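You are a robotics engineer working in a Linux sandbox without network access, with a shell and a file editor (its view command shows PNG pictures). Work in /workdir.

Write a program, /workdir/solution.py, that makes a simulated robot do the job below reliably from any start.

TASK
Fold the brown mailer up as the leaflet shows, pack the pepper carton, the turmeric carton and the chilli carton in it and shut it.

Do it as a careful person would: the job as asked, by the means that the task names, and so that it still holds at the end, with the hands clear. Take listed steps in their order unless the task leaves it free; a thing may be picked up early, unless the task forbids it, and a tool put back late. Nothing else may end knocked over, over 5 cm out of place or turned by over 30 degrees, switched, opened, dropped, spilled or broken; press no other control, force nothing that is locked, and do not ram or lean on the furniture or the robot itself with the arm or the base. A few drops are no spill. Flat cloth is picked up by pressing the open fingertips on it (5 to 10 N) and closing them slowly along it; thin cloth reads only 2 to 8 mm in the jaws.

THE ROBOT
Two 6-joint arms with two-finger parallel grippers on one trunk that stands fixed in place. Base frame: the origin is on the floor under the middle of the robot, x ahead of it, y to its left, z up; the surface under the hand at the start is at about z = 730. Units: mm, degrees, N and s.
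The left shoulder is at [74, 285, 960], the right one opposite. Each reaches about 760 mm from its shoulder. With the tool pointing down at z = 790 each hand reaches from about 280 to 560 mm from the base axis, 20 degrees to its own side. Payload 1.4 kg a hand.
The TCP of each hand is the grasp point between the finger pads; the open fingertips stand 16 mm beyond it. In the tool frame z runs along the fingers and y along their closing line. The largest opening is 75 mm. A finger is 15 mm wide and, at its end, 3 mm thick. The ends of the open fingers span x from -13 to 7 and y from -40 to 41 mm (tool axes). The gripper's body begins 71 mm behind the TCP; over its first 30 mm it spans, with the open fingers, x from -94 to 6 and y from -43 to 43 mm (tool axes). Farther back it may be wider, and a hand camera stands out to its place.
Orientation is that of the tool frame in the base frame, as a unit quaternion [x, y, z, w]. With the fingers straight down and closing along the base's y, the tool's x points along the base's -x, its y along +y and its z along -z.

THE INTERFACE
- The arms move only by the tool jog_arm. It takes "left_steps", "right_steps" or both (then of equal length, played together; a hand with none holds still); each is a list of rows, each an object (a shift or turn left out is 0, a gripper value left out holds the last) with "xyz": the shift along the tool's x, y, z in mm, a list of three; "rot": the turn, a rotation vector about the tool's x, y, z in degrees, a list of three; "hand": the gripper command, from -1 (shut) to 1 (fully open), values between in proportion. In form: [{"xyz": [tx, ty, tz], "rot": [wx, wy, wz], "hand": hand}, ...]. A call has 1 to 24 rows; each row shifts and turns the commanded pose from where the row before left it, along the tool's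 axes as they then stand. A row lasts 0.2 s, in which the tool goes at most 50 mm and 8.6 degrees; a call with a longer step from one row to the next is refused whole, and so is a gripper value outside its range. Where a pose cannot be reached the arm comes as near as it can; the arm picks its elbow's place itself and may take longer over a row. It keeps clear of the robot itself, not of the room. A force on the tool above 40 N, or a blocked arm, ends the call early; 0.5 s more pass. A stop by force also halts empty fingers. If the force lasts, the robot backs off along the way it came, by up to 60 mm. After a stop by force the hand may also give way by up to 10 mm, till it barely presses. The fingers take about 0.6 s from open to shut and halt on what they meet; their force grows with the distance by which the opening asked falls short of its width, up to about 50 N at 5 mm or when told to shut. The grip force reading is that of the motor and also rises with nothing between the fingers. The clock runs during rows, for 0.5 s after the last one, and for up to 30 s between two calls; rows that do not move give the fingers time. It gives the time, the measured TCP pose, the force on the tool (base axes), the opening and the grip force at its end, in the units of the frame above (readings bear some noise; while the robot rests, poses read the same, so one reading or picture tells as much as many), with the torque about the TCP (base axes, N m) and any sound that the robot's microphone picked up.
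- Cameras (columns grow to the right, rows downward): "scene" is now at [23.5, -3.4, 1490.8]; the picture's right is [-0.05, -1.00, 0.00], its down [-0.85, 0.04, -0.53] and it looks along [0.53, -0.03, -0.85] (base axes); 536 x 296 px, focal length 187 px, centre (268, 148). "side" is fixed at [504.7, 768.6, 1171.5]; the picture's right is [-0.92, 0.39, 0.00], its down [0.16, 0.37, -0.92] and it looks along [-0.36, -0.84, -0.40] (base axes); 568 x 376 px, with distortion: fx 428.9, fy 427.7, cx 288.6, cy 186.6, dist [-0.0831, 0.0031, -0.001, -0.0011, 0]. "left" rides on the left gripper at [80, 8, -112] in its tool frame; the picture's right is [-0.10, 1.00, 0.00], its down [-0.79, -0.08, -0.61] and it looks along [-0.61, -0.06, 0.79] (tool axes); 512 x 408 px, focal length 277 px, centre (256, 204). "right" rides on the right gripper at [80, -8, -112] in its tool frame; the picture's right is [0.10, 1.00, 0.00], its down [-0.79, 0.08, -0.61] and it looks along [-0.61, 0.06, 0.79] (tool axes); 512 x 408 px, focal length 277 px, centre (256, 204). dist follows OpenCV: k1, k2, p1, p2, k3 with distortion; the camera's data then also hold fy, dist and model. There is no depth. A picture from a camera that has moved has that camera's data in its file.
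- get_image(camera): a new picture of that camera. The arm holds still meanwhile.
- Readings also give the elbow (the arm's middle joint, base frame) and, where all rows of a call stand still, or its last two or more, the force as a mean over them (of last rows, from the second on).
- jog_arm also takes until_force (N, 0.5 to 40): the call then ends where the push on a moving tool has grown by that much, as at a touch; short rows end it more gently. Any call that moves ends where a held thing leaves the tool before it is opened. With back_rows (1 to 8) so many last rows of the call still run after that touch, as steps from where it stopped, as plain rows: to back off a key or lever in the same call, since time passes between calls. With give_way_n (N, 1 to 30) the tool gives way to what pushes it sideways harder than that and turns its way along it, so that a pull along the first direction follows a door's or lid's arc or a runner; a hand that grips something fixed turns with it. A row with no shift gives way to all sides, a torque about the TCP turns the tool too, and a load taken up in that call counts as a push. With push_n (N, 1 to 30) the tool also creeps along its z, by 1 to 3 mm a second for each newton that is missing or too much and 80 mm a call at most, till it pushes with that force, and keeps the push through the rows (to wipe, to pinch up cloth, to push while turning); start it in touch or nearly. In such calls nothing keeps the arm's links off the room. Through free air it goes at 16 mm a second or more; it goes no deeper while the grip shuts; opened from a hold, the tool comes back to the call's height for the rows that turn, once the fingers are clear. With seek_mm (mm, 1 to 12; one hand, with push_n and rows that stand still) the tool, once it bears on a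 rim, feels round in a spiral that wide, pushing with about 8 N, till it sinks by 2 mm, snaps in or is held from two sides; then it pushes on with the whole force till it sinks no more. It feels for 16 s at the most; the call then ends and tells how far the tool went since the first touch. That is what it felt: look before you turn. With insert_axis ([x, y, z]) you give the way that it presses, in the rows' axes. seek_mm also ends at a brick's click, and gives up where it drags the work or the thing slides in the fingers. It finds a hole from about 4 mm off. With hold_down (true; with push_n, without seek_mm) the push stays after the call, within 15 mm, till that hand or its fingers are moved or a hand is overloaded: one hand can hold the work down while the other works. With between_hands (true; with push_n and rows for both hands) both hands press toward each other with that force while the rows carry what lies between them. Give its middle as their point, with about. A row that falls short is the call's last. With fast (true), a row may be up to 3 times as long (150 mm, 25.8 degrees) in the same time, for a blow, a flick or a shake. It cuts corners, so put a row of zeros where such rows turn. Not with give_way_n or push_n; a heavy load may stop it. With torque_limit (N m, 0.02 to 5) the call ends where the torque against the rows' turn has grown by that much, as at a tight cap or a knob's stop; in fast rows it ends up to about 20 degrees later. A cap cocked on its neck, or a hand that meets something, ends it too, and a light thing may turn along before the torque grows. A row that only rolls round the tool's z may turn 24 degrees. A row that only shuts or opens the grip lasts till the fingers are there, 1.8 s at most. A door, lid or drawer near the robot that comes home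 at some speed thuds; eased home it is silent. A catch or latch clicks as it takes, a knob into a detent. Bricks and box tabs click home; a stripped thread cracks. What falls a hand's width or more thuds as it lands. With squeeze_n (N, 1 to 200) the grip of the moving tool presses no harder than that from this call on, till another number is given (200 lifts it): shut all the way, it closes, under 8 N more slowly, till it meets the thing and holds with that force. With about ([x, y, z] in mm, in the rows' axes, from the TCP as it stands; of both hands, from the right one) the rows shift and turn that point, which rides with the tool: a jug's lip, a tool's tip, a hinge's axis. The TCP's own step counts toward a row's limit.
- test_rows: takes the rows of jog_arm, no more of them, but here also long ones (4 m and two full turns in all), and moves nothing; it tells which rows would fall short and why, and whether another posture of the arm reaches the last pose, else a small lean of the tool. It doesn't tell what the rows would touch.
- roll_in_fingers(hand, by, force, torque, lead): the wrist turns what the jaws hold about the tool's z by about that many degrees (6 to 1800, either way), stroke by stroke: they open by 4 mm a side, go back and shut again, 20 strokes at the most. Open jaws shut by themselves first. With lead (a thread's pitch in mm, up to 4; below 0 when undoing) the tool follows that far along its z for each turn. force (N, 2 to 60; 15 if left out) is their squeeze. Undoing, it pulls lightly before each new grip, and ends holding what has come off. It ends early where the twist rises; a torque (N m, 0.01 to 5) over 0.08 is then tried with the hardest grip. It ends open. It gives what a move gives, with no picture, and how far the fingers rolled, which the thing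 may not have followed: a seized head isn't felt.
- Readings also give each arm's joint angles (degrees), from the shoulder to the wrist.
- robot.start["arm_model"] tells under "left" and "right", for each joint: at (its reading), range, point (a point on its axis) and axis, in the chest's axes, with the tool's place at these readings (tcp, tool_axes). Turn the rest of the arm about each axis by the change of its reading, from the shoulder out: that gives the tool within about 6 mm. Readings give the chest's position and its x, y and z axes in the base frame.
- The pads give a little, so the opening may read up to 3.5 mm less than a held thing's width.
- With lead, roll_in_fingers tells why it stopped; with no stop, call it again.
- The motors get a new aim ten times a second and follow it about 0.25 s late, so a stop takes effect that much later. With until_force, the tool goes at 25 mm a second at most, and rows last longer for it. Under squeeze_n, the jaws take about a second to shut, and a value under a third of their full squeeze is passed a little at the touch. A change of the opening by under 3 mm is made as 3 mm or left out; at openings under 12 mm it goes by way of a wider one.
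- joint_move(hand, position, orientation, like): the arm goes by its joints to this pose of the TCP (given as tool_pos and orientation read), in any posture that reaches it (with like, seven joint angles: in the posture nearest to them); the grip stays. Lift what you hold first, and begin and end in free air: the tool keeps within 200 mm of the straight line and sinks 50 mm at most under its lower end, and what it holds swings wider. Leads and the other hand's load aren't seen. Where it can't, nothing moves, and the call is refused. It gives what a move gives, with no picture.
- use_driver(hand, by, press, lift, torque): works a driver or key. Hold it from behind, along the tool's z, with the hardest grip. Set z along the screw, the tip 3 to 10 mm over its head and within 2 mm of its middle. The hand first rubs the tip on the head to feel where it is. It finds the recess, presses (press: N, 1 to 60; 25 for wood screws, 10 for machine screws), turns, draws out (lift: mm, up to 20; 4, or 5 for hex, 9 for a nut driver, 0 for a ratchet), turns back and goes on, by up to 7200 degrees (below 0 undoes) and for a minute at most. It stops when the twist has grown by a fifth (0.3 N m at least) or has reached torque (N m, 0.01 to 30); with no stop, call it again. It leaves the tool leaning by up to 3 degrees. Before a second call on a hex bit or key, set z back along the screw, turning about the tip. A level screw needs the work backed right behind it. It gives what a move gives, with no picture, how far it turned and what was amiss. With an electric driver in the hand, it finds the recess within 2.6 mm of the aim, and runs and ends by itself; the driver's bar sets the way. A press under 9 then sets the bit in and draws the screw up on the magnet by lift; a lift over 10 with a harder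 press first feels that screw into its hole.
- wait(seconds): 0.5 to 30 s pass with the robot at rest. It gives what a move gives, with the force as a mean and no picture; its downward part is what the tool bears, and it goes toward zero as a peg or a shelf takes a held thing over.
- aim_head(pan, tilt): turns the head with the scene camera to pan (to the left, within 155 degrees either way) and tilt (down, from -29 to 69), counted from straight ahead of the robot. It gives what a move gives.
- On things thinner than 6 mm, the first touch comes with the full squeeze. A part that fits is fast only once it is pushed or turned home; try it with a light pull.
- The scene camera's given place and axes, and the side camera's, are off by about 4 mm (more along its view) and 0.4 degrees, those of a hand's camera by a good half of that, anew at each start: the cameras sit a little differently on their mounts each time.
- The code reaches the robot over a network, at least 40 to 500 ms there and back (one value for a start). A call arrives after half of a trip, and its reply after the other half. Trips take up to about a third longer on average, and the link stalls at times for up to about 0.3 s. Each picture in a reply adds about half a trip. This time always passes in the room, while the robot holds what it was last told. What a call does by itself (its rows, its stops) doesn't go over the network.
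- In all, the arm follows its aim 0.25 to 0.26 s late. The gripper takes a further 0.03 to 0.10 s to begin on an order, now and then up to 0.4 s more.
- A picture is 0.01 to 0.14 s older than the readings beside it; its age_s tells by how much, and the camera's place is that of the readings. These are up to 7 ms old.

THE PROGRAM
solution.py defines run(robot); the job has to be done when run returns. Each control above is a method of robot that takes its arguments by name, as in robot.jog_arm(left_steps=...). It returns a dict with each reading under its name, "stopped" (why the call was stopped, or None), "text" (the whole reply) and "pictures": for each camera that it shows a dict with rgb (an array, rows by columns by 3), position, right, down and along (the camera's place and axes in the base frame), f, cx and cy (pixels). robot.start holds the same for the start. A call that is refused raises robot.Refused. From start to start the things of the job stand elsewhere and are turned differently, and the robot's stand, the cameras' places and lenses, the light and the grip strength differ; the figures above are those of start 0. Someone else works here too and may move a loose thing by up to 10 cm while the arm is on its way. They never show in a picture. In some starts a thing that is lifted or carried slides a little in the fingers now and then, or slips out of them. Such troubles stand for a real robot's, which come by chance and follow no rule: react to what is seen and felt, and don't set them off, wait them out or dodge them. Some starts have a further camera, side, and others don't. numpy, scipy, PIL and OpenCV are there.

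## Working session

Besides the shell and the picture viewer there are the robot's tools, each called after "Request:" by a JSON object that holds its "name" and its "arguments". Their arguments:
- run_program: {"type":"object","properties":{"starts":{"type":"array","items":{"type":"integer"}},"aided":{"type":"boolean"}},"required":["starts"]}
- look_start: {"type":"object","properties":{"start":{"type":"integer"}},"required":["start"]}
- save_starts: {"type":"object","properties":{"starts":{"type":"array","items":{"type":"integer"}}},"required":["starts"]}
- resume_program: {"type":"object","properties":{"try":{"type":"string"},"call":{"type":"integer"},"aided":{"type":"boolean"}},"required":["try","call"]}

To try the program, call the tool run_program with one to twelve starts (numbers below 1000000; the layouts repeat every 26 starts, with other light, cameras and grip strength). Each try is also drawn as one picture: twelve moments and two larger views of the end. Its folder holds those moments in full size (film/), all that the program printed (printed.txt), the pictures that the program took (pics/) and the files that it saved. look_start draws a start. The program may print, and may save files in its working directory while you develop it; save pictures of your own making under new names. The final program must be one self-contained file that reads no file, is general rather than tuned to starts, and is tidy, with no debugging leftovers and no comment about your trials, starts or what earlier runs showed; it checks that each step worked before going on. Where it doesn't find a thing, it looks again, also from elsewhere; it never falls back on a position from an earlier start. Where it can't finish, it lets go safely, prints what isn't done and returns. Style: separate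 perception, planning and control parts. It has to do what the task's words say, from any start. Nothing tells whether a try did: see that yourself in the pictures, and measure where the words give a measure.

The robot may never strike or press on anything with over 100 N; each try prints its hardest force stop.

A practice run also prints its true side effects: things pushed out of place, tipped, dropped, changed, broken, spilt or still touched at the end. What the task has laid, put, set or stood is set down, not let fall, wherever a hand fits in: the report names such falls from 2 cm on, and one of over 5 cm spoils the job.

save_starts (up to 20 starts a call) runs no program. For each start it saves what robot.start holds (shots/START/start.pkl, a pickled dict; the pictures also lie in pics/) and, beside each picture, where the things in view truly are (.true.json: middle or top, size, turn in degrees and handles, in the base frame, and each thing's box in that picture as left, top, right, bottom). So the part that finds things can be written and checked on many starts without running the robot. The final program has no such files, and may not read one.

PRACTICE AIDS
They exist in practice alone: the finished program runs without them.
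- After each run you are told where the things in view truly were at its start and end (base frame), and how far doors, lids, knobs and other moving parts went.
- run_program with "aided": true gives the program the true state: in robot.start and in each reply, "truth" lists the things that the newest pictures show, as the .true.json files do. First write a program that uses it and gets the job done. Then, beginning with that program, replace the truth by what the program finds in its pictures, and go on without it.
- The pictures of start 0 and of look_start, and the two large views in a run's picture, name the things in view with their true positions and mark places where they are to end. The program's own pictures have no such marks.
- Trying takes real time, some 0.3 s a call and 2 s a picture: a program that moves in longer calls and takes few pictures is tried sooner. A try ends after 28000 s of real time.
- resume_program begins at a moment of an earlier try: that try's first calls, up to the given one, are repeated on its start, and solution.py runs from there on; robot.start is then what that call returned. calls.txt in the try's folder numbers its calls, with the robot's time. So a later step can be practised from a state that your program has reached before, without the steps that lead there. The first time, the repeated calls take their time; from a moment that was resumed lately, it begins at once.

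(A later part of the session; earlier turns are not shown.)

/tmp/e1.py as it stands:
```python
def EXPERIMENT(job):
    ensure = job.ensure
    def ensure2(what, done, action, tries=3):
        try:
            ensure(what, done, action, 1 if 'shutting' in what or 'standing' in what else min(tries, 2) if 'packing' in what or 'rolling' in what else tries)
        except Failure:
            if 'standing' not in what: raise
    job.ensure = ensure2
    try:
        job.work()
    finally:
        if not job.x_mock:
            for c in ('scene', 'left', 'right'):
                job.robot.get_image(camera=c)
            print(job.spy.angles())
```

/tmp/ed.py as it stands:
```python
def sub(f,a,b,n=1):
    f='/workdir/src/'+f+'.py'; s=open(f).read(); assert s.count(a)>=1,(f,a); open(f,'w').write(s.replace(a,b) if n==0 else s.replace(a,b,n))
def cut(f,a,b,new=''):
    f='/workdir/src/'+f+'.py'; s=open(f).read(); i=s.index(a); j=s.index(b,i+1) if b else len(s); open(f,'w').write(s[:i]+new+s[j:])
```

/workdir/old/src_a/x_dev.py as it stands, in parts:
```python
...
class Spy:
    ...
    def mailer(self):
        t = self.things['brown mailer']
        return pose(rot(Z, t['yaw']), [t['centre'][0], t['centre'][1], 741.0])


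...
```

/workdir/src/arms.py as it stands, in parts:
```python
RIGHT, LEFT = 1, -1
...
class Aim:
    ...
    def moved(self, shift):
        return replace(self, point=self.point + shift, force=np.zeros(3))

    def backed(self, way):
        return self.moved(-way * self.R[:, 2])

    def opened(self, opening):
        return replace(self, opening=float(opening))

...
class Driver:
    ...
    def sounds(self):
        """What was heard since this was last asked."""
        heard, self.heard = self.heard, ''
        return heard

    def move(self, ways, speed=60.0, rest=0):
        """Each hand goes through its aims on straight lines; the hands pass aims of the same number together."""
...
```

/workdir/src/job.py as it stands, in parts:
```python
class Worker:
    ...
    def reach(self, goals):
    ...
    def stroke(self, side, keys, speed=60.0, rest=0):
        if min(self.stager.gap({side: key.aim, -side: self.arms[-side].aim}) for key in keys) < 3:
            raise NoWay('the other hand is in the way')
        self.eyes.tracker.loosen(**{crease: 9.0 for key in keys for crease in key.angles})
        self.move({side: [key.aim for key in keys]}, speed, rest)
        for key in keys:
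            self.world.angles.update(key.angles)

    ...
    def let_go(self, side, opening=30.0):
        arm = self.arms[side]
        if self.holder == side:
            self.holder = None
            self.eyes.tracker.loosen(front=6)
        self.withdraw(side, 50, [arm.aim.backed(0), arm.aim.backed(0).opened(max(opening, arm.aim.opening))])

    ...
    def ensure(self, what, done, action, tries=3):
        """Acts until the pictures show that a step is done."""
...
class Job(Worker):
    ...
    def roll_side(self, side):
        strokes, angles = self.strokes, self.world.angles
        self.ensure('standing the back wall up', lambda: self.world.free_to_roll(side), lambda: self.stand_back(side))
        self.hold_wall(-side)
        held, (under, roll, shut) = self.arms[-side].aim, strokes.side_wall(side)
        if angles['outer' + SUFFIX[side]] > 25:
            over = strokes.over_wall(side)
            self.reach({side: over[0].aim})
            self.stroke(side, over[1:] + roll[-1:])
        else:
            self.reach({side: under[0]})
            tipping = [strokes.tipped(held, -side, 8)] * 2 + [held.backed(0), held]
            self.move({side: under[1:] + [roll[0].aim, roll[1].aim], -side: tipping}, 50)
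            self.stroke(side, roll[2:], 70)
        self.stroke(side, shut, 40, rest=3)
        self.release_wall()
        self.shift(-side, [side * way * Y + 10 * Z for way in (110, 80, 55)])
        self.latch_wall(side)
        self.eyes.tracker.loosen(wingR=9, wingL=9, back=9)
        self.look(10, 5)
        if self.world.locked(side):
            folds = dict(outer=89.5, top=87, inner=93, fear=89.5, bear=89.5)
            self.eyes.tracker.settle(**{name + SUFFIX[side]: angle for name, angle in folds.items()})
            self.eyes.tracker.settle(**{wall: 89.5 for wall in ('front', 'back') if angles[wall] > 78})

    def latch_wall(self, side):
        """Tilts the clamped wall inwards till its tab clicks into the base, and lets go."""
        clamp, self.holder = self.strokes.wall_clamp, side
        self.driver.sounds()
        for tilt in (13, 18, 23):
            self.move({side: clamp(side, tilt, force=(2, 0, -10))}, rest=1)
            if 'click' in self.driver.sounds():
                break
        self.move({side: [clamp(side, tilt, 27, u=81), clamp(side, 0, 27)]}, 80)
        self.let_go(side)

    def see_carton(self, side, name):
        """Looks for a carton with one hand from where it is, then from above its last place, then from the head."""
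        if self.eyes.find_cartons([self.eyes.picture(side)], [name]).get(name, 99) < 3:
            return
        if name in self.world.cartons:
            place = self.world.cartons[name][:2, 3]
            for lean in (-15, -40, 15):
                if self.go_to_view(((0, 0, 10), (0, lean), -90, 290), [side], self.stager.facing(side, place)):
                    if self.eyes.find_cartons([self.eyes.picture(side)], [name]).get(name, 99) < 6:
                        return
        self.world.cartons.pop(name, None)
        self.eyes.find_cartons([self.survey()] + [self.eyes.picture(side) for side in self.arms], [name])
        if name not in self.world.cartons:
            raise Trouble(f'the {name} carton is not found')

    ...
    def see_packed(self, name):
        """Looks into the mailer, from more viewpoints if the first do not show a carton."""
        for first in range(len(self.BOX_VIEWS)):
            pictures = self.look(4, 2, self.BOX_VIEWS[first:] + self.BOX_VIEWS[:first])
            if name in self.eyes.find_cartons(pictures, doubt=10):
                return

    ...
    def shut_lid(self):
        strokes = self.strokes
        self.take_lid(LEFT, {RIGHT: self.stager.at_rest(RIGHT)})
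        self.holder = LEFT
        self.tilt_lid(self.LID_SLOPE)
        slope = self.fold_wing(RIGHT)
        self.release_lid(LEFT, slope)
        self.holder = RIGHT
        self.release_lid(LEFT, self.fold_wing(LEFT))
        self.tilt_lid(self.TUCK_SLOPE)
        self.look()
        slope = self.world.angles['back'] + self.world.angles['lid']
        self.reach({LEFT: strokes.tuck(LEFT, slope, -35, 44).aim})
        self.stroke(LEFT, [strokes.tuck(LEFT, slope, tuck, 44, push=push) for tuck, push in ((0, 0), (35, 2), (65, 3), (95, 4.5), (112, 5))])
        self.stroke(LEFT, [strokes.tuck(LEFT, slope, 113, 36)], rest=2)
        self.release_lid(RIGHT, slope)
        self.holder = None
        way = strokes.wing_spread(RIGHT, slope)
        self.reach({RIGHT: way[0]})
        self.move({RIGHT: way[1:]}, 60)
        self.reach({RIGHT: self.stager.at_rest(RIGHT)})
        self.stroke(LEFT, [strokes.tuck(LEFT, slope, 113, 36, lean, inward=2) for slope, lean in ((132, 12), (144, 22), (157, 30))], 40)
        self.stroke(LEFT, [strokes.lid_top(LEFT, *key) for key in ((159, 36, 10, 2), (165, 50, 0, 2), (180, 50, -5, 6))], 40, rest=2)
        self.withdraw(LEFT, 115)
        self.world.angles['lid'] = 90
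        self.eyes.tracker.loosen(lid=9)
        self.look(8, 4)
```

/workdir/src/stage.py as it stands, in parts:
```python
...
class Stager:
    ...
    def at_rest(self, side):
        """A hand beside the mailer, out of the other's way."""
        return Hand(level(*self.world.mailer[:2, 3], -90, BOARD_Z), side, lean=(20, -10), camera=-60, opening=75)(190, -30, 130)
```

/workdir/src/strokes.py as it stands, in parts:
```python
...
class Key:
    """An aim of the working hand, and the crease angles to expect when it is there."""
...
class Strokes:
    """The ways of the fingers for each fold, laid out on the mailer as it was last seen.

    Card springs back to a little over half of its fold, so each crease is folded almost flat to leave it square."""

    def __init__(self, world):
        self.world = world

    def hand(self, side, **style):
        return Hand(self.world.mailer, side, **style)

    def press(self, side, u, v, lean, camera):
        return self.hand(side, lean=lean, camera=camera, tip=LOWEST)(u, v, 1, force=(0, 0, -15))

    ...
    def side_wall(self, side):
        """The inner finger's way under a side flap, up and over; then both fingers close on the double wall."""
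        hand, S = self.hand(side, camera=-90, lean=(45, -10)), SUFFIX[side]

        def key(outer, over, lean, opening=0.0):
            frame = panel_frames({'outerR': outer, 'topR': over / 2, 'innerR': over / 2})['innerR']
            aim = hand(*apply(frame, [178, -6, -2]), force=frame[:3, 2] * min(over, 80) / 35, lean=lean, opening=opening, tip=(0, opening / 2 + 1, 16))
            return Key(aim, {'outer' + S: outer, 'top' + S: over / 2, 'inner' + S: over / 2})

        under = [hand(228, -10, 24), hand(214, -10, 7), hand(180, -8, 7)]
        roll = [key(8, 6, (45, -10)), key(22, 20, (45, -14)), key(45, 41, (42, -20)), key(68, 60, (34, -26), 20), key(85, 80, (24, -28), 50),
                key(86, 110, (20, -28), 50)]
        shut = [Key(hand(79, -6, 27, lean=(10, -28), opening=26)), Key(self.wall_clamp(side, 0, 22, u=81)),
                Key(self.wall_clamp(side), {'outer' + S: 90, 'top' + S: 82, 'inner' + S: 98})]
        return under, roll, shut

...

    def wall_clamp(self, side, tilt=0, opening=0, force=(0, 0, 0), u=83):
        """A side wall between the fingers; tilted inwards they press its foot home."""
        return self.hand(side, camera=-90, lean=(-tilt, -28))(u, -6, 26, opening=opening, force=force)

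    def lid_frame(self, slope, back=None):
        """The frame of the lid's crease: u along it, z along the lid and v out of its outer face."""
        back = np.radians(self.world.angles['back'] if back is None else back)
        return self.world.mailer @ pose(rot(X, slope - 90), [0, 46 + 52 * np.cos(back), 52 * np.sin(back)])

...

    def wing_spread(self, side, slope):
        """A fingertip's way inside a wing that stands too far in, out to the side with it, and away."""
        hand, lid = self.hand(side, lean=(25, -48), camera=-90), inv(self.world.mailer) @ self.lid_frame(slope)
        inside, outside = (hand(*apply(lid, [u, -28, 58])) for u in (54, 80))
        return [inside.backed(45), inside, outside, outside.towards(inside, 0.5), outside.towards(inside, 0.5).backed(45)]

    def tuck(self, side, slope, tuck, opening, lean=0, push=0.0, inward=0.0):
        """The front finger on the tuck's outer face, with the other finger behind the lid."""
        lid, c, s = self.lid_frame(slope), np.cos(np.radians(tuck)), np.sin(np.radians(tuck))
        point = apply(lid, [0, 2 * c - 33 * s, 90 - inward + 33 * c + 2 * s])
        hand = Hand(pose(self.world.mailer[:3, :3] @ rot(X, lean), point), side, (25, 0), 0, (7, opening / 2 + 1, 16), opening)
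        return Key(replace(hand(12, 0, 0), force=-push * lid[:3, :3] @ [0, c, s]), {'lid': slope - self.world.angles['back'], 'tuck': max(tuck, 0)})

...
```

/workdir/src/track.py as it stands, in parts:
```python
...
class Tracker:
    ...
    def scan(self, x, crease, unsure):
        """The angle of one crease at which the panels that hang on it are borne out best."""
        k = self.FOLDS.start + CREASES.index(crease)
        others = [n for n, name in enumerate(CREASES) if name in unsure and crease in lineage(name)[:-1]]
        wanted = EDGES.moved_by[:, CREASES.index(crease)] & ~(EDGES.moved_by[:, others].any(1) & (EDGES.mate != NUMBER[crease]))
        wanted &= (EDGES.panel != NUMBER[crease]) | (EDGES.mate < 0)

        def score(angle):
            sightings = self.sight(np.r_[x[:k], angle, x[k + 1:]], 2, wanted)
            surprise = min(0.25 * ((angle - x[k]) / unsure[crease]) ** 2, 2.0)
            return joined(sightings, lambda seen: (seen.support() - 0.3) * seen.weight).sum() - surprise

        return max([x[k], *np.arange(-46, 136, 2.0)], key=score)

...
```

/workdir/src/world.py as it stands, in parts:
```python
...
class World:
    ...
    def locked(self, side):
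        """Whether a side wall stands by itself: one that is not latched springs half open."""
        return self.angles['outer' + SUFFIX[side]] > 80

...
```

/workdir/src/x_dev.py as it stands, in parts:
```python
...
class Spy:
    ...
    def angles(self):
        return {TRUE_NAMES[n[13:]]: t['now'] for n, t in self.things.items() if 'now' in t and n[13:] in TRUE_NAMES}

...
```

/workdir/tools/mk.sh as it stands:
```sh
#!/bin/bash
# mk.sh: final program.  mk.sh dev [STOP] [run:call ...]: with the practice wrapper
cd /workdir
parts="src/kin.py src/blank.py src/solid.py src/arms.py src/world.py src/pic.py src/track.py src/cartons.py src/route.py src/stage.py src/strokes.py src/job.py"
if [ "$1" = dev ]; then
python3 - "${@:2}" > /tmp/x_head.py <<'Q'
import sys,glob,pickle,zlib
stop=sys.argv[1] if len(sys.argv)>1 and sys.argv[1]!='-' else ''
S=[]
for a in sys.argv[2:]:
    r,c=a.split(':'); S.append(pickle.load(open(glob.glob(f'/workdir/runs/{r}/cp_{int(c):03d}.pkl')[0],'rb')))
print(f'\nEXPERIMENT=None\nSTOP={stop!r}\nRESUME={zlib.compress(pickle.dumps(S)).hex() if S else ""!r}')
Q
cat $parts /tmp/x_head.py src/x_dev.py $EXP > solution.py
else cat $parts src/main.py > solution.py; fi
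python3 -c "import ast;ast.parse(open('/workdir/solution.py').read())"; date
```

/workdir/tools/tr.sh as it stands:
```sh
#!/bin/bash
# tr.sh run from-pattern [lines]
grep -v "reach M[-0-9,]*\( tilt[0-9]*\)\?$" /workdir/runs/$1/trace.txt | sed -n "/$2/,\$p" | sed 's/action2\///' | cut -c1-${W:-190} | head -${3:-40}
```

```bash
cd /workdir/tools && cat ed.py && python3 - <<'E'
from ed import *
sub('track.py',"return max([x[k], *np.arange(-46, 136, 2.0)], key=score)","return max([x[k], *np.arange(-46, min(x[k] + 34, 136), 2.0)], key=score)")
sub('track.py','"""The angle of one crease at which the panels that hang on it are borne out best."""','"""The angle at which the panels on a crease are borne out best: it may have been missed, but hardly folded much further."""')
sub('strokes.py',"""        shut = [Key(hand(79, -6, 27, lean=(10, -28), opening=26)), Key(self.wall_clamp(side, 0, 22, u=81)),
                Key(self.wall_clamp(side), {'outer' + S: 90, 'top' + S: 82, 'inner' + S: 98})]""",
"""        shut = [Key(hand(79, -6, 27, lean=(10, -28), opening=26)), Key(self.wall_clamp(side, 0, 26), {'outer' + S: 90, 'top' + S: 88, 'inner' + S: 92})]""")
cut('strokes.py',"    def wall_clamp(","    def lid_frame",'''    def wall_clamp(self, side, tilt, opening=0, force=(0, 0, 0)):
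        """A side wall between the fingers, which are tilted inwards: the outer one lies on its top, the inner one presses its foot."""
        slant = np.radians(tilt)
        u = 86.5 + (52 - self.CLAMP_Z) * np.tan(slant) - max(opening, 6 + 34 * np.tan(slant)) / 2 / np.cos(slant)
        return self.hand(side, camera=-90, lean=(-tilt, -28))(u, -6, self.CLAMP_Z, opening=opening, force=force)

''')
sub('strokes.py',"""so each crease is folded almost flat to leave it square.\"\"\"
""","""so each crease is folded almost flat to leave it square.\"\"\"
    CLAMP_Z = 19.0
""")
sub('job.py',"self.stroke(side, shut, 40, rest=3)","self.stroke(side, shut, 40, rest=1)")
cut('job.py',"    def latch_wall(","    def see_carton",'''    def latch_wall(self, side):
        """Shutting the tilted fingers lifts a side wall's tab over the base; tilting them on pushes it into its slot, with a click."""
        clamp, self.holder = self.strokes.wall_clamp, side
        self.driver.sounds()
        for first in (12, 16, 8, 20):
            self.move({side: [clamp(side, first, 32), clamp(side, first)]}, rest=2)
            for tilt in range(first + 5, 25, 5) if self.arms[side].width < 6 + 0.65 * first else ():
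                if not self.driver.heard:
                    self.move({side: clamp(side, tilt, force=(2, 0, -8))}, rest=1)
            self.move({side: self.arms[side].aim.backed(0).opened(30)}, 80)
            if 'click' in self.driver.sounds():
                break
        self.move({side: clamp(side, 0, 27).moved(4 * self.world.mailer[:3, 0] * side)}, 80)
        self.let_go(side)

''')
cut('job.py',"        way = strokes.wing_spread","        self.stroke(LEFT, [strokes.tuck(LEFT, slope, 113, 36, lean","")
cut('strokes.py',"    def wing_spread(","    def tuck(","")
E
sed -n '/def wall_clamp/,/def lid_frame/p' ../src/strokes.py; sed -n '/def shut_lid/,$p' ../src/job.py; cat mock.py | head -80
```

```text
def sub(f,a,b,n=1):
    f='/workdir/src/'+f+'.py'; s=open(f).read(); assert s.count(a)>=1,(f,a); open(f,'w').write(s.replace(a,b) if n==0 else s.replace(a,b,n))
def cut(f,a,b,new=''):
    f='/workdir/src/'+f+'.py'; s=open(f).read(); i=s.index(a); j=s.index(b,i+1) if b else len(s); open(f,'w').write(s[:i]+new+s[j:])
    def wall_clamp(self, side, tilt=0, opening=0, force=(0, 0, 0), u=83):
        """A side wall between the fingers; tilted inwards they press its foot home."""
        return self.hand(side, camera=-90, lean=(-tilt, -28))(u, -6, 26, opening=opening, force=force)

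    def lid_frame(self, slope, back=None):
    def shut_lid(self):
        strokes = self.strokes
        self.take_lid(LEFT, {RIGHT: self.stager.at_rest(RIGHT)})
        self.holder = LEFT
        self.tilt_lid(self.LID_SLOPE)
        slope = self.fold_wing(RIGHT)
        self.release_lid(LEFT, slope)
        self.holder = RIGHT
        self.release_lid(LEFT, self.fold_wing(LEFT))
        self.tilt_lid(self.TUCK_SLOPE)
        self.look()
        slope = self.world.angles['back'] + self.world.angles['lid']
        self.reach({LEFT: strokes.tuck(LEFT, slope, -35, 44).aim})
        self.stroke(LEFT, [strokes.tuck(LEFT, slope, tuck, 44, push=push) for tuck, push in ((0, 0), (35, 2), (65, 3), (95, 4.5), (112, 5))])
        self.stroke(LEFT, [strokes.tuck(LEFT, slope, 113, 36)], rest=2)
        self.release_lid(RIGHT, slope)
        self.holder = None
        way = strokes.wing_spread(RIGHT, slope)
        self.reach({RIGHT: way[0]})
        self.move({RIGHT: way[1:]}, 60)
        self.reach({RIGHT: self.stager.at_rest(RIGHT)})
        self.stroke(LEFT, [strokes.tuck(LEFT, slope, 113, 36, lean, inward=2) for slope, lean in ((132, 12), (144, 22), (157, 30))], 40)
        self.stroke(LEFT, [strokes.lid_top(LEFT, *key) for key in ((159, 36, 10, 2), (165, 50, 0, 2), (180, 50, -5, 6))], 40, rest=2)
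        self.withdraw(LEFT, 115)
        self.world.angles['lid'] = 90
        self.eyes.tracker.loosen(lid=9)
        self.look(8, 4)
# kinematic mock: plays solution.py (dev build) with perfect perception, reports clearances after each move
import sys,os,copy,pickle,json,glob,time,traceback
sys.path.insert(0,'/workdir/tools')
import numpy as np, geo
from dev import tile
G={'__name__':'sol'}; exec(compile(open('/workdir/solution.py').read(),'solution.py','exec'),G); globals().update({k:v for k,v in G.items() if not k.startswith('__')})
NAMES=[f'f{i}' for i in range(6) for s in 'ab']+['body','motor','cam','rod','j5','l4','j4','fore']
BOARDS={1:(449,53),2:(520,-18),4:(520,-18),11:(484,-14),15:(414,18),19:(449,-18)}
LEVEL=int(os.environ.get('ALL',0))
class Mock:
    class Refused(Exception): pass
    def __init__(s,n=1):
        s.start=pickle.load(open(f'/workdir/shots/{n}/start.pkl','rb')); s.num=n
        T={}
        for f in glob.glob(f'/workdir/shots/{n}/pics/*.true.json'):
            for t in json.load(open(f))['things']: T[t['name']]=t
        s.things=T
        s.T={h:pose(Rot.from_quat(s.start[h+'_orientation']).as_matrix(),s.start[h+'_tool_pos']) for h in ('left','right')}
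        s.w={h:75 for h in s.T}; s.t=0; s.n=0; s.worst={}; s.ims=[]; s.tags=[]
    def attach(s,job):
        s.job=job; w=job.world; tr=job.eyes.tracker; P=lambda t,z: level(*t['centre'][:2],t['yaw'],z)
        def blank(scene):
            b=s.things.get('sample parcel work board'); w.board=P(b,740) if b else level(*BOARDS[s.num],-45,740)
            if w.mailer is None:
                w.mailer=P(s.things['brown mailer'],741)
                for c in ('pepper','turmeric','chilli'): w.cartons[c]=P(s.things[c+' carton'],748.5)
            return True
        def update(pictures,far=False):
            s.t+=1
            for p in pictures:
                if p.arm: tr.fits[p.arm.side]+=1
            return True
        def picture(side=None,carton=None):
            if carton is not None: s.held=1
            s.t+=.5; return type('P',(),{'arm':job.arms.get(side)})
        job.eyes.find_blank=job.eyes.find_mailer=blank; tr.update=update; job.eyes.picture=picture
        def fc(p,names=('pepper','turmeric','chilli'),doubt=0):
            if doubt:
                for k,n in enumerate(names):
                    if n not in w.cartons: w.cartons[n]=w.mailer@pose(p=[job.stager.SLOTS[k][1],6,9])
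            return {n:1 for n in names if n in w.cartons}
        job.eyes.find_cartons=fc
        play,stroke=job.driver.play,job.stroke
        def play2(*a):
            play(*a)
            st=[f.name for f in traceback.extract_stack() if f.name not in ('play2','move','ensure','<lambda>','stroke','stroke2','action2')]
            s.tag='/'.join(st[-2:]); s.pending and s.mark(s.tag)
        def stroke2(side,keys,speed=60.,rest=0):
            s.pending=False
            for k,key in enumerate(keys):
                stroke(side,[key],speed); s.t-=.9*(k>0); s.mark(f'{s.tag}.{k}')
            s.pending=True
        s.pending=True; job.driver.play=play2; job.stroke=stroke2; job.say=lambda t,m=True: print('   ',t)
        G['print']=lambda *a,**k: None if str(a[0]).startswith('==') and not LEVEL else print(*a,**k)
        job.driver.sounds=lambda:'click'
    def low(s,k,v,info):
        if k not in s.worst or v<s.worst[k][0]: s.worst[k]=(v,info)
    def check(s):
        S={}
        for a in s.job.arms.values():
            q=a.kin.ik(s.T[a.name]); S[a.name]=so=a.solids(q,s.w[a.name]); p,r=so.beads()
            room=np.minimum(q-a.kin.limits[:,0],a.kin.limits[:,1]-q); room[2]-=20
            s.low(a.name[0]+'m',room.min(),f'j{room.argmin()+1}')
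            s.low(a.name[0]+'plat',(TRUNK.distances(p)-r).min(),'')
            s.low(a.name[0]+'floor',(s.job.world.headroom(p)-r)[so.owner>=10].min(),'')
        p,r=S['left'].beads(); d=S['right'].distances(p)-r; s.low('arms',d.min(),NAMES[d.min(1).argmin()]); s.S=S
    def mark(s,tag):
        s.check(); w=s.job.world; fr=panel_frames(w.angles); out=''
        for h,so in s.S.items():
            hits=[]
            for n,p in [] if w.mailer is None else [(n,apply(w.mailer@fr[n],p)) for n,p in PANEL_POINTS.items()]+[(n,apply(T,CARTON_TOP)) for n,T in w.cartons.items()]:
                P=p[p[:,2]>745]
                if len(P):
                    d=so.distances(P).min(1)
                    if d.min()<5: hits.append(f'{n}:{NAMES[d.argmin()]}:{d.min():.0f}')
            if hits: out+=f' {h[0]}[{" ".join(hits)}]'
        lim={'m':4,'plat':9,'floor':-1,'arms':18}
        bad=' '.join(f'{k}={v[0]:.0f}{v[1]}' for k,v in s.worst.items() if v[0]<lim[k if k=='arms' else k[1:]])
        rep=bad==getattr(s,'bad',''); s.bad=bad
        if (bad and not rep) or (out and LEVEL) or LEVEL>1: print(f'{s.t:4.0f}s {tag:14s}',out if LEVEL else '','  !!'+bad if bad else '')Traceback (most recent call last):
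  File "<stdin>", line 2, in <module>
  File "/workdir/tools/ed.py", line 2, in sub
    f='/workdir/src/'+f+'.py'; s=open(f).read(); assert s.count(a)>=1,(f,a); open(f,'w').write(s.replace(a,b) if n==0 else s.replace(a,b,n))
                                 ~~~~^^^
FileNotFoundError: [Errno 2] No such file or directory: '/workdir/src/track.py.py'
```

```bash
cd /workdir/tools && python3 - <<'E'
from ed import *
sub('track',"return max([x[k], *np.arange(-46, 136, 2.0)], key=score)","return max([x[k], *np.arange(-46, min(x[k] + 34, 136), 2.0)], key=score)")
sub('track','"""The angle of one crease at which the panels that hang on it are borne out best."""','"""The angle at which the panels on a crease are borne out best: it may have been missed, but hardly folded much further."""')
sub('strokes',"""        shut = [Key(hand(79, -6, 27, lean=(10, -28), opening=26)), Key(self.wall_clamp(side, 0, 22, u=81)),
                Key(self.wall_clamp(side), {'outer' + S: 90, 'top' + S: 82, 'inner' + S: 98})]""",
"""        shut = [Key(hand(79, -6, 27, lean=(10, -28), opening=26)), Key(self.wall_clamp(side, 0, 24), {'outer' + S: 90, 'top' + S: 88, 'inner' + S: 92})]""")
cut('strokes',"    def wall_clamp(","    def lid_frame",'''    def wall_clamp(self, side, tilt, opening=0, force=(0, 0, 0)):
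        """A side wall between the fingers, which are tilted inwards: the outer one lies on its top, the inner one presses its foot."""
        slant = np.radians(tilt)
        beyond = (52 - self.CLAMP_Z) * np.tan(slant)
        u = 88 + beyond - max(opening, 8 + beyond) / 2 / np.cos(slant)
        return self.hand(side, camera=-90, lean=(-tilt, -28))(u, -6, self.CLAMP_Z, opening=opening, force=force)

''')
sub('strokes',"""so each crease is folded almost flat to leave it square.\"\"\"
""","""so each crease is folded almost flat to leave it square.\"\"\"
    CLAMP_Z = 20.0
""")
sub('job',"self.stroke(side, shut, 40, rest=3)","self.stroke(side, shut, 40, rest=1)")
cut('job',"    def latch_wall(","    def see_carton",'''    def latch_wall(self, side):
        """Shutting the tilted fingers lifts a side wall's tab over the base; tilting them on pushes it into its slot, with a click."""
        clamp, self.holder = self.strokes.wall_clamp, side
        self.driver.sounds()
        for first in (12, 16, 8, 20):
            self.move({side: [clamp(side, first, 30), clamp(side, first)]}, rest=2)
            for tilt in range(first + 5, 27, 5) if self.arms[side].width < 6 + 0.65 * first else ():
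                if 'click' not in self.driver.heard:
                    self.move({side: clamp(side, tilt, force=(2, 0, -8))}, rest=1)
            self.move({side: self.arms[side].aim.backed(0).opened(30)}, 80)
            if 'click' in self.driver.sounds():
                break
        self.move({side: clamp(side, 0, 27).moved(side * 8 * self.world.mailer[:3, 0])}, 80)
        self.let_go(side)

''')
cut('job',"        way = strokes.wing_spread","        self.stroke(LEFT, [strokes.tuck(LEFT, slope, 113, 36, lean","        self.reach({RIGHT: self.stager.at_rest(RIGHT)})\n")
cut('strokes',"    def wing_spread(","    def tuck(","")
E
cat > /tmp/e2.py <<'E'
def EXPERIMENT(job):
    try:
        if not job.world.locked(LEFT):
            for side in (RIGHT, LEFT):
                job.ensure('rolling the side walls in', lambda: job.world.locked(side), lambda: job.roll_side(side), 1)
        else:
            hand = job.strokes.hand(RIGHT, camera=-90, lean=(-12, -27))
            job.reach({RIGHT: hand(68, 4, 75), LEFT: job.stager.at_rest(LEFT)})
            job.move({RIGHT: [hand(70, 4, 30), hand(72, 4, 12)]}, 50, rest=1)
            job.move({RIGHT: [hand(57, 4, 12)]}, 30, rest=1)
            job.move({RIGHT: [hand(62, 4, 22), hand(55, -20, 80)]}, 80)
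            job.see_packed('chilli')
            job.ensure('shutting the lid', job.is_shut, job.shut_lid, 1)
    finally:
        if not job.x_mock:
            for c in ('scene', 'left', 'right'):
                job.robot.get_image(camera=c)
            print(job.spy.angles())
E
cd /workdir; EXP=/tmp/e1.py tools/mk.sh dev - && START=15 python3 tools/mock.py 2>&1 | tail -30; EXP=/tmp/e2.py tools/mk.sh dev - 044_start15:145 044_start8:141 044_start1:239
```

```text
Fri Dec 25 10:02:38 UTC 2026
######## start 15
 196s ensure2/fold_ears.1    !!lm=2j3
 201s fold_ears/reach    !!lm=1j3
 239s ensure2/fold_ears.1    !!rm=2j3
 244s fold_ears/reach    !!rm=1j3
 389s pack/reach        !!rm=4j3
ALL DONE 530.4999999999895
cpu 20
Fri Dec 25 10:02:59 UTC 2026
```

Request:
{"name": "resume_program", "arguments": {"try": "044_start15", "call": 145, "aided": true}}

```text
start 15: the program ran to its end; ended at 407 s after 54 calls; force stops 0; side effects: none; picture: runs/045_start15/film.png
truly, at the start (base frame, mm): brown mailer middle [366.0, -30.0, 741.0], turned -45.0 degrees; pepper carton middle [209.0, 223.0, 748.0], turned 76.0 degrees; brown mailer inside top [368.0, -28.0, 742.0], turned -45.0 degrees; turmeric carton middle [601.0, -270.0, 748.0], turned 161.0 degrees; chilli carton middle [641.0, -203.0, 748.0], turned -148.0 degrees; brown mailer right front ear middle [389.0, -153.0, 741.0], turned to -0.0 degrees (shut 90.0, open 0.0); brown mailer left back ear middle [342.0, 92.0, 741.0], turned to 0.0 degrees (shut 90.0, open 0.0); brown mailer left wall top middle [266.0, 69.0, 741.0], turned to -0.0 degrees (shut 90.0, open 0.0); brown mailer left outer wall middle [286.0, 49.0, 741.0], turned to 0.0 degrees (shut 90.0, open 0.0); brown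 mailer left inner wall middle [247.0, 88.0, 741.0], turned to -0.0 degrees (shut 90.0, open 0.0); brown mailer left lid wing middle [399.0, 139.0, 741.0], turned to 0.0 degrees (shut 90.0, open 0.0); brown mailer front wall middle [315.0, -81.0, 741.0], turned to 0.0 degrees (shut 90.0, open 0.0); brown mailer right outer wall middle [445.0, -110.0, 741.0], turned to 0.0 degrees (shut 90.0, open 0.0); brown mailer right wall top middle [465.0, -130.0, 741.0], turned to -0.0 degrees (shut 90.0, open 0.0); brown mailer back wall middle [417.0, 21.0, 741.0], turned to -0.0 degrees (shut 90.0, open 0.0); brown mailer left front ear middle [243.0, -7.0, 741.0], turned to -0.0 degrees (shut 90.0, open 0.0)
truly, at the end (base frame, mm): brown mailer middle [378.0, -20.0, 741.0], turned -87.0 degrees; pepper carton middle [209.0, 223.0, 748.0], turned 76.0 degrees; brown mailer inside top [382.0, -20.0, 742.0], turned -87.0 degrees; turmeric carton middle [601.0, -270.0, 748.0], turned 161.0 degrees; chilli carton middle [641.0, -203.0, 748.0], turned -148.0 degrees; brown mailer left lid wing middle [425.0, 79.0, 839.0], turned to -2.5 degrees (shut 90.0, open 0.0); brown mailer right lid wing middle [429.0, -114.0, 839.0], turned to 12.8 degrees (shut 90.0, open 0.0); brown mailer left wall top middle [374.0, 64.0, 793.0], turned to 87.1 degrees (shut 90.0, open 0.0); brown mailer right wall top middle [382.0, -104.0, 793.0], turned to 87.5 degrees (shut 90.0, open 0.0); brown mailer tuck flap middle [434.0, -17.0, 905.0], turned to 0.1 degrees (shut 90.0, open 0.0); brown mailer right front ear middle [356.0, -105.0, 765.0], turned to 89.4 degrees (shut 90.0, open 0.0); brown mailer left front ear middle [347.0, 62.0, 765.0], turned to 89.4 degrees (shut 90.0, open 0.0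); brown mailer left inner wall middle [374.0, 61.0, 768.0], turned to 92.1 degrees (shut 90.0, open 0.0); brown mailer left outer wall middle [374.0, 66.0, 767.0], turned to 89.5 degrees (shut 90.0, open 0.0); brown mailer right inner wall middle [382.0, -101.0, 768.0], turned to 91.7 degrees (shut 90.0, open 0.0); brown mailer right outer wall middle [382.0, -106.0, 767.0], turned to 89.5 degrees (shut 90.0, open 0.0)
truly, parts that move: brown mailer right front ear turns from 90 (shut) to 0 (open) degrees: -0 at the start, -20.2 to 172 on the way, 89.4 at the end; brown mailer left back ear turns from 90 (shut) to 0 (open) degrees: 0 at the start, -60 to 172 on the way, 89.4 at the end; brown mailer left wall top turns from 90 (shut) to 0 (open) degrees: -0 at the start, -0.9 to 103.5 on the way, 87.1 at the end; brown mailer left outer wall turns from 90 (shut) to 0 (open) degrees: 0 at the start, -1.4 to 90.5 on the way, 89.5 at the end; brown mailer left inner wall turns from 90 (shut) to 0 (open) degrees: -0 at the start, -0 to 113.9 on the way, 92.1 at the end; brown mailer left lid wing turns from 90 (shut) to 0 (open) degrees: 0 at the start, -13.3 to 0 on the way, -2.5 at the end; brown mailer front wall turns from 90 (shut) to 0 (open) degrees: 0 at the start, 0 to 148.2 on the way, 89.8 at the end; brown mailer right outer wall turns from 90 (shut) to 0 (open) degrees: 0 at the start, 0 to 90.5 on the way, 89.5 at the end
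#145 308s rolling the side walls in
#173 362s rolling the side walls in
{'fearR': 89.4, 'bearL': 89.4, 'topL': 87.1, 'outerL': 89.5, 'innerL': 92.1, 'wingL': -2.5, 'front': 89.8, 'outerR': 89.5, 'topR': 87.5, 'back': 89.2, 'fearL': 89.4, 'innerR': 91.7, 'lid': -4.0, 'bearR': 89.4, 'wingR': 12.8, 'tuck': 0.1}
ALL DONE 403.6
```

Request:
{"name": "resume_program", "arguments": {"try": "044_start1", "call": 239, "aided": true}}

```text
start 1: the program ran to its end; ended at 615 s after 46 calls; force stops 0; side effects: none; picture: runs/046_start1/film.png
truly, at the start (base frame, mm): brown mailer middle [401.0, 5.0, 741.0], turned -45.0 degrees; pepper carton middle [256.0, 248.0, 748.0], turned -132.0 degrees; brown mailer inside top [404.0, 8.0, 742.0], turned -45.0 degrees; turmeric carton middle [552.0, -187.0, 748.0], turned -11.0 degrees; chilli carton middle [677.0, -146.0, 748.0], turned -64.0 degrees; brown mailer front wall middle [350.0, -46.0, 741.0], turned to 0.0 degrees (shut 90.0, open 0.0); brown mailer right front ear middle [424.0, -117.0, 741.0], turned to -0.0 degrees (shut 90.0, open 0.0); brown mailer left inner wall middle [282.0, 124.0, 741.0], turned to -0.0 degrees (shut 90.0, open 0.0); brown mailer left wall top middle [302.0, 104.0, 741.0], turned to -0.0 degrees (shut 90.0, open 0.0); brown mailer left outer wall middle [322.0, 84.0, 741.0], turned to 0.0 degrees (shut 90.0, open 0.0); brown mailer left back ear middle [378.0, 128.0, 741.0], turned to 0.0 degrees (shut 90.0, open 0.0); brown mailer left front ear middle [278.0, 28.0, 741.0], turned to -0.0 degrees (shut 90.0, open 0.0); brown mailer left lid wing middle [434.0, 175.0, 741.0], turned to 0.0 degrees (shut 90.0, open 0.0); brown mailer right outer wall middle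 [480.0, -74.0, 741.0], turned to 0.0 degrees (shut 90.0, open 0.0); brown mailer right wall top middle [500.0, -94.0, 741.0], turned to -0.0 degrees (shut 90.0, open 0.0); brown mailer back wall middle [452.0, 56.0, 741.0], turned to -0.0 degrees (shut 90.0, open 0.0)
truly, at the end (base frame, mm): brown mailer middle [395.0, 4.0, 741.0], turned -92.0 degrees; pepper carton middle [405.0, 56.0, 750.0], turned -95.0 degrees; brown mailer inside top [399.0, 3.0, 742.0], turned -92.0 degrees; turmeric carton middle [405.0, 8.0, 750.0], turned -93.0 degrees; chilli carton middle [397.0, -38.0, 750.0], turned -97.0 degrees; brown mailer right wall top middle [391.0, -80.0, 793.0], turned to 85.1 degrees (shut 90.0, open 0.0); brown mailer left wall top middle [398.0, 87.0, 793.0], turned to 95.3 degrees (shut 90.0, open 0.0); brown mailer right front ear middle [364.0, -79.0, 766.0], turned to 89.4 degrees (shut 90.0, open 0.0); brown mailer right lid wing middle [391.0, -69.0, 773.0], turned to 103.3 degrees (shut 90.0, open 0.0); brown mailer left front ear middle [371.0, 88.0, 766.0], turned to 89.4 degrees (shut 90.0, open 0.0); brown mailer right inner wall middle [391.0, -77.0, 768.0], turned to 94.1 degrees (shut 90.0, open 0.0); brown mailer right outer wall middle [391.0, -82.0, 767.0], turned to 89.5 degrees (shut 90.0, open 0.0); brown mailer left lid wing middle [397.0, 80.0, 772.0], turned to 93.5 degrees (shut 90.0, open 0.0); brown mailer left outer wall middle [398.0, 90.0, 767.0], turned to 89.5 degrees (shut 90.0, open 0.0); brown mailer left inner wall middle [398.0, 84.0, 767.0], turned to 83.9 degrees (shut 90.0, open 0.0); brown mailer lid middle [394.0, 4.0, 791.0], turned to 90.6 degrees (shut 90.0, open 0.0)
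truly, parts that move: brown mailer front wall turns from 90 (shut) to 0 (open) degrees: 0 at the start, 0 to 147 on the way, 89 at the end; brown mailer right front ear turns from 90 (shut) to 0 (open) degrees: -0 at the start, -17.2 to 172 on the way, 89.4 at the end; brown mailer left inner wall turns from 90 (shut) to 0 (open) degrees: -0 at the start, -0 to 104.3 on the way, 83.9 at the end; brown mailer left wall top turns from 90 (shut) to 0 (open) degrees: -0 at the start, -0.9 to 99.1 on the way, 95.3 at the end; brown mailer left outer wall turns from 90 (shut) to 0 (open) degrees: 0 at the start, -0.1 to 90.5 on the way, 89.5 at the end; brown mailer left back ear turns from 90 (shut) to 0 (open) degrees: 0 at the start, -54.4 to 172 on the way, 89.4 at the end; brown mailer left front ear turns from 90 (shut) to 0 (open) degrees: -0 at the start, -9.6 to 172 on the way, 89.4 at the end; brown mailer left lid wing turns from 90 (shut) to 0 (open) degrees: 0 at the start, -13.8 to 172 on the way, 93.5 at the end
#246 527s shutting the lid
{'front': 89.0, 'fearR': 89.4, 'innerL': 83.9, 'topL': 95.3, 'outerL': 89.5, 'bearL': 89.4, 'fearL': 89.4, 'wingL': 93.5, 'outerR': 89.5, 'topR': 85.1, 'back': 91.4, 'lid': 90.6, 'innerR': 94.1, 'bearR': 89.4, 'wingR': 103.3, 'tuck': 88.9}
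ALL DONE 611.2
```

```bash
cd /workdir; ls -ld --time-style=full-iso runs/04[5-9]*; ls -l --time-style=full-iso runs/04[5-9]*/trace.txt
```

```text
drwxr-xr-x 4 agent agent 4096 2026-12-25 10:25:01.876862605 +0000 runs/045_start15
drwxr-xr-x 4 agent agent 4096 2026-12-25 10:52:14.544789284 +0000 runs/046_start1
-rw-r--r-- 1 agent agent 3852 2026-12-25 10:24:11.784864855 +0000 runs/045_start15/trace.txt
-rw-r--r-- 1 agent agent 2835 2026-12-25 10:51:38.608790898 +0000 runs/046_start1/trace.txt
```

```bash
cd /workdir && W=190 tools/tr.sh 045_start15 "rolling" 70 | grep -E "latch_wall|roll_side M|withdraw|look" | sed 's/roll_side\///; s/ |l.*|r/ |r/'; echo;  W=190 tools/tr.sh 046_start1 "#" 60 | sed 's/shut_lid\///'
```

```text
#154 328s look0 rr 0.82 1.0s dM[-1.1  4.4 -0.1] wingL=-2:+2 back=85:+1 lid=-4:-2 wingR=13:-2
#156 335s roll_side M371,-20,-90 outerR=23 topR=11 innerR=10 |r [168  -7  41] F[ 1  2 -2] w0 |l [ 57 -50  34] F[3 1 7] w1
#157 339s roll_side M371,-20,-90 outerR=90 topR=100 innerR=12 |r [79 -8 36] F[ 2 -2  2] w50
#158 341s roll_side M371,-21,-90 topR=102 innerR=51 |r [49 -4 20] F[ 1 -1  2] w23
#159 343s withdraw/shift M371,-21,-90 front=86 |l [ 85 -48  73] F[-1  2 -1] w40
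#161 347s latch_wall M379,-5,-93 tilt1 topR=65 innerR=115 |r [69 -1 21] F[ 2 -2  9] w7
#162 348s latch_wall M383,0,-94 topR=72 innerR=109 |r [66 -2 18] F[ 3 -1 20] w9
#163 349s latch_wall M383,0,-94 topR=86 innerR=95 |r [68 -2 17] F[ 2 -0 23] w12
#164 351s latch_wall M379,-19,-94 front=82 topR=84 |r [89 -7 16] F[-1 -0 -1] w30
#165 353s latch_wall M383,-10,-94 tilt1 topR=65 innerR=115 |r [74 -3 19] F[ 3 -2 11] w10
#166 354s latch_wall M387,-2,-95 topR=73 innerR=107 |r [68 -4 15] F[ 3 -3 16] w12
#167 355s latch_wall M387,-2,-96 topR=89 innerR=92 |r [70 -5 14] F[ 2 -2 22] w15 HEARD click
#168 356s latch_wall M381,-20,-94 front=88 back=88 |r [90 -7 15] F[-1  0 -1] w30
#169 358s latch_wall M381,-20,-94 |r [84 -7 17] F[-1  2  0] w27
#170 359s withdraw/shift M381,-20,-94 |r [ 82 -31  62] F[-1  0 -0] w30
#173 362s look1 rl 0.85 2.0s dM[-0.6  4.5 -0.1] wingL=-2:-1 front=88:-0 outerR=89:+0 topR=88:-4~6 back?=88:+1 innerR=92:+13~6 wingR=13:+1
#181 376s look2 ll 0.85 0.2s dM[-0.1  4.7  0.3]
#183 382s roll_side M371,-19,-90 topL=11 outerL=21 innerL=10 |r [ 53 -51  34] F[-0  0 10] w1 |l [168  -7  42] F[ 1  3 -2] w0
#184 386s roll_side M371,-19,-90 topL=103 outerL=90 |l [78 -7 37] F[ 2 -2  2] w50
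#185 389s roll_side M371,-19,-90 innerL=50 |l [47 -5 21] F[ 0 -1  2] w23
#186 391s withdraw/shift M371,-19,-90 |r [ 82 -51  74] F[-2  1 -1] w40
#188 395s latch_wall M378,-32,-88 tilt1 topL=66 innerL=114 |l [71 -1 22] F[ 1 -2  9] w7
#189 396s latch_wall M382,-37,-87 topL=73 innerL=107 |l [67 -3 18] F[ 3 -2 16] w9
#190 397s latch_wall M381,-37,-87 topL=86 innerL=95 |l [68 -3 18] F[ 3 -1 21] w12
#191 398s latch_wall M378,-20,-87 innerL=92 |l [88 -7 19] F[ 2 -1  1] w30 HEARD click
#192 399s latch_wall M378,-20,-87 |l [85 -7 19] F[-2  2 -0] w27
#193 401s withdraw/shift M378,-20,-87 |l [ 83 -30  62] F[-2  2 -1] w30
#196 404s look3 rl 0.90 2.2s dM[ 0.6  4.5 -0.1] topL=87:-2~6 outerL=90:-0 innerL=92:+12~6 wingL=-2:+0~4 front?=90:-0 back?=89:+1 wingR=13:+2

#240 519s EXPERIMENT/reach M394,9,-83 tilt1 front=89 fearR=89 innerL=84 topL=95 outerL=90 bearL=89 fearL=89 outerR=90 topR=85 back=89 lid=-4 innerR=94 bearR=89 wingR=12
#241 521s run/EXPERIMENT M396,10,-84 tilt2 lid=-6 |r [72  5 12] F[0 0 1] w0
#242 523s run/EXPERIMENT M403,16,-82 lid=-4 |r [58  6 12] F[ 3 -2  1] w0
#243 525s run/EXPERIMENT M403,16,-82 |r [ 56 -19  75] F[ 1  0 -2] w0
#246 527s look0 rl 0.85 0.2s dM[ 1.6 -1.9  0.2] innerL=84:+9 topL=95:-9 tuck=-0:+8
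#246 527s cartons pepper ~1 at[405.  69.] d[5.  7.8 6. ] BOX[-52.2   9.4  -2.  750. ] turmeric ~1 at[413.  23.] d[ 2.5 -6.1 -1. ] BOX[ -5.5  10.9  -1.  750. ] chilli ~1 at[413. -24.] d[3.2 0
#246 527s == shutting the lid
#248 538s take_lid M401,16,-82 |l [61 47 81] F[ 0 -1  2] w1
#249 539s tilt_lid M387,5,-90 lid=4 |l [61 46 82] F[-0  5 -0] w1
#253 544s look1 rr 0.81 0.6s dM[ 1.9 -0.9 -0.1] innerL=84:+9 topL=95:-9 lid=4:+0 tuck=-0:+7
#255 551s fold_wing M384,6,-90 wingR=89 |r [80 14 91] F[ 1  2 -1] w57
#256 554s fold_wing M390,6,-90 wingR=172 |r [58 15 82] F[ 2 -1  6] w4
#257 557s release_lid M390,9,-91 tilt1 back=91 |l [131  24 105] F[-2 -2  1] w56
#261 564s look2 ll 0.88 0.7s dM[ 1.5 -1.2  0.1] topL=95:-9 wingR=172:-1 tuck=-0:+6
#263 571s fold_wing M391,8,-92 wingL=86 |l [79 12 94] F[ 2  3 -1] w56
#264 574s fold_wing M395,8,-92 wingL=172 |l [58 14 84] F[ 2 -0  6] w4
#265 577s release_lid M394,8,-92 wingL=94 |l [131  23 104] F[-2 -4  1] w56
#266 579s tilt_lid M394,6,-93 tilt1 lid=27 |r [58 33 80] F[0 1 3] w4
#270 585s look3 ll 0.87 0.7s dM[ 2.  -1.1  0.1] wingL=94:-0 lid=27:-1 tuck=-0:+4
#272 591s shut_lid M393,5,-92 lid=28 tuck=114 |l [ 16 -17 107] F[ 3 -5  3] w44
#273 593s shut_lid M395,5,-93 tuck=108 |l [ 14 -25 107] F[0 2 1] w36
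#274 596s release_lid M395,4,-93 wingR=103 |r [131   4  89] F[-1 -0 -4] w56
#276 602s shut_lid M399,2,-93 lid=67 tuck=106 |l [ 11 -38  55] F[-0 -0  3] w36
#277 605s shut_lid M395,3,-92 lid=90 tuck=89 |l [ 14 -56  54] F[ 1 -2  2] w50
#278 607s withdraw/shift M395,4,-92 |l [ 62  -5 155] F[-1  1 -1] w50
#282 611s look4 rl 0.85 1.0s dM[ 2.5 -1.6 -0.4] innerL=84:+9 topL=95:-9 lid=91:-3 wingR=103:-5 tuck?=89:-2
```

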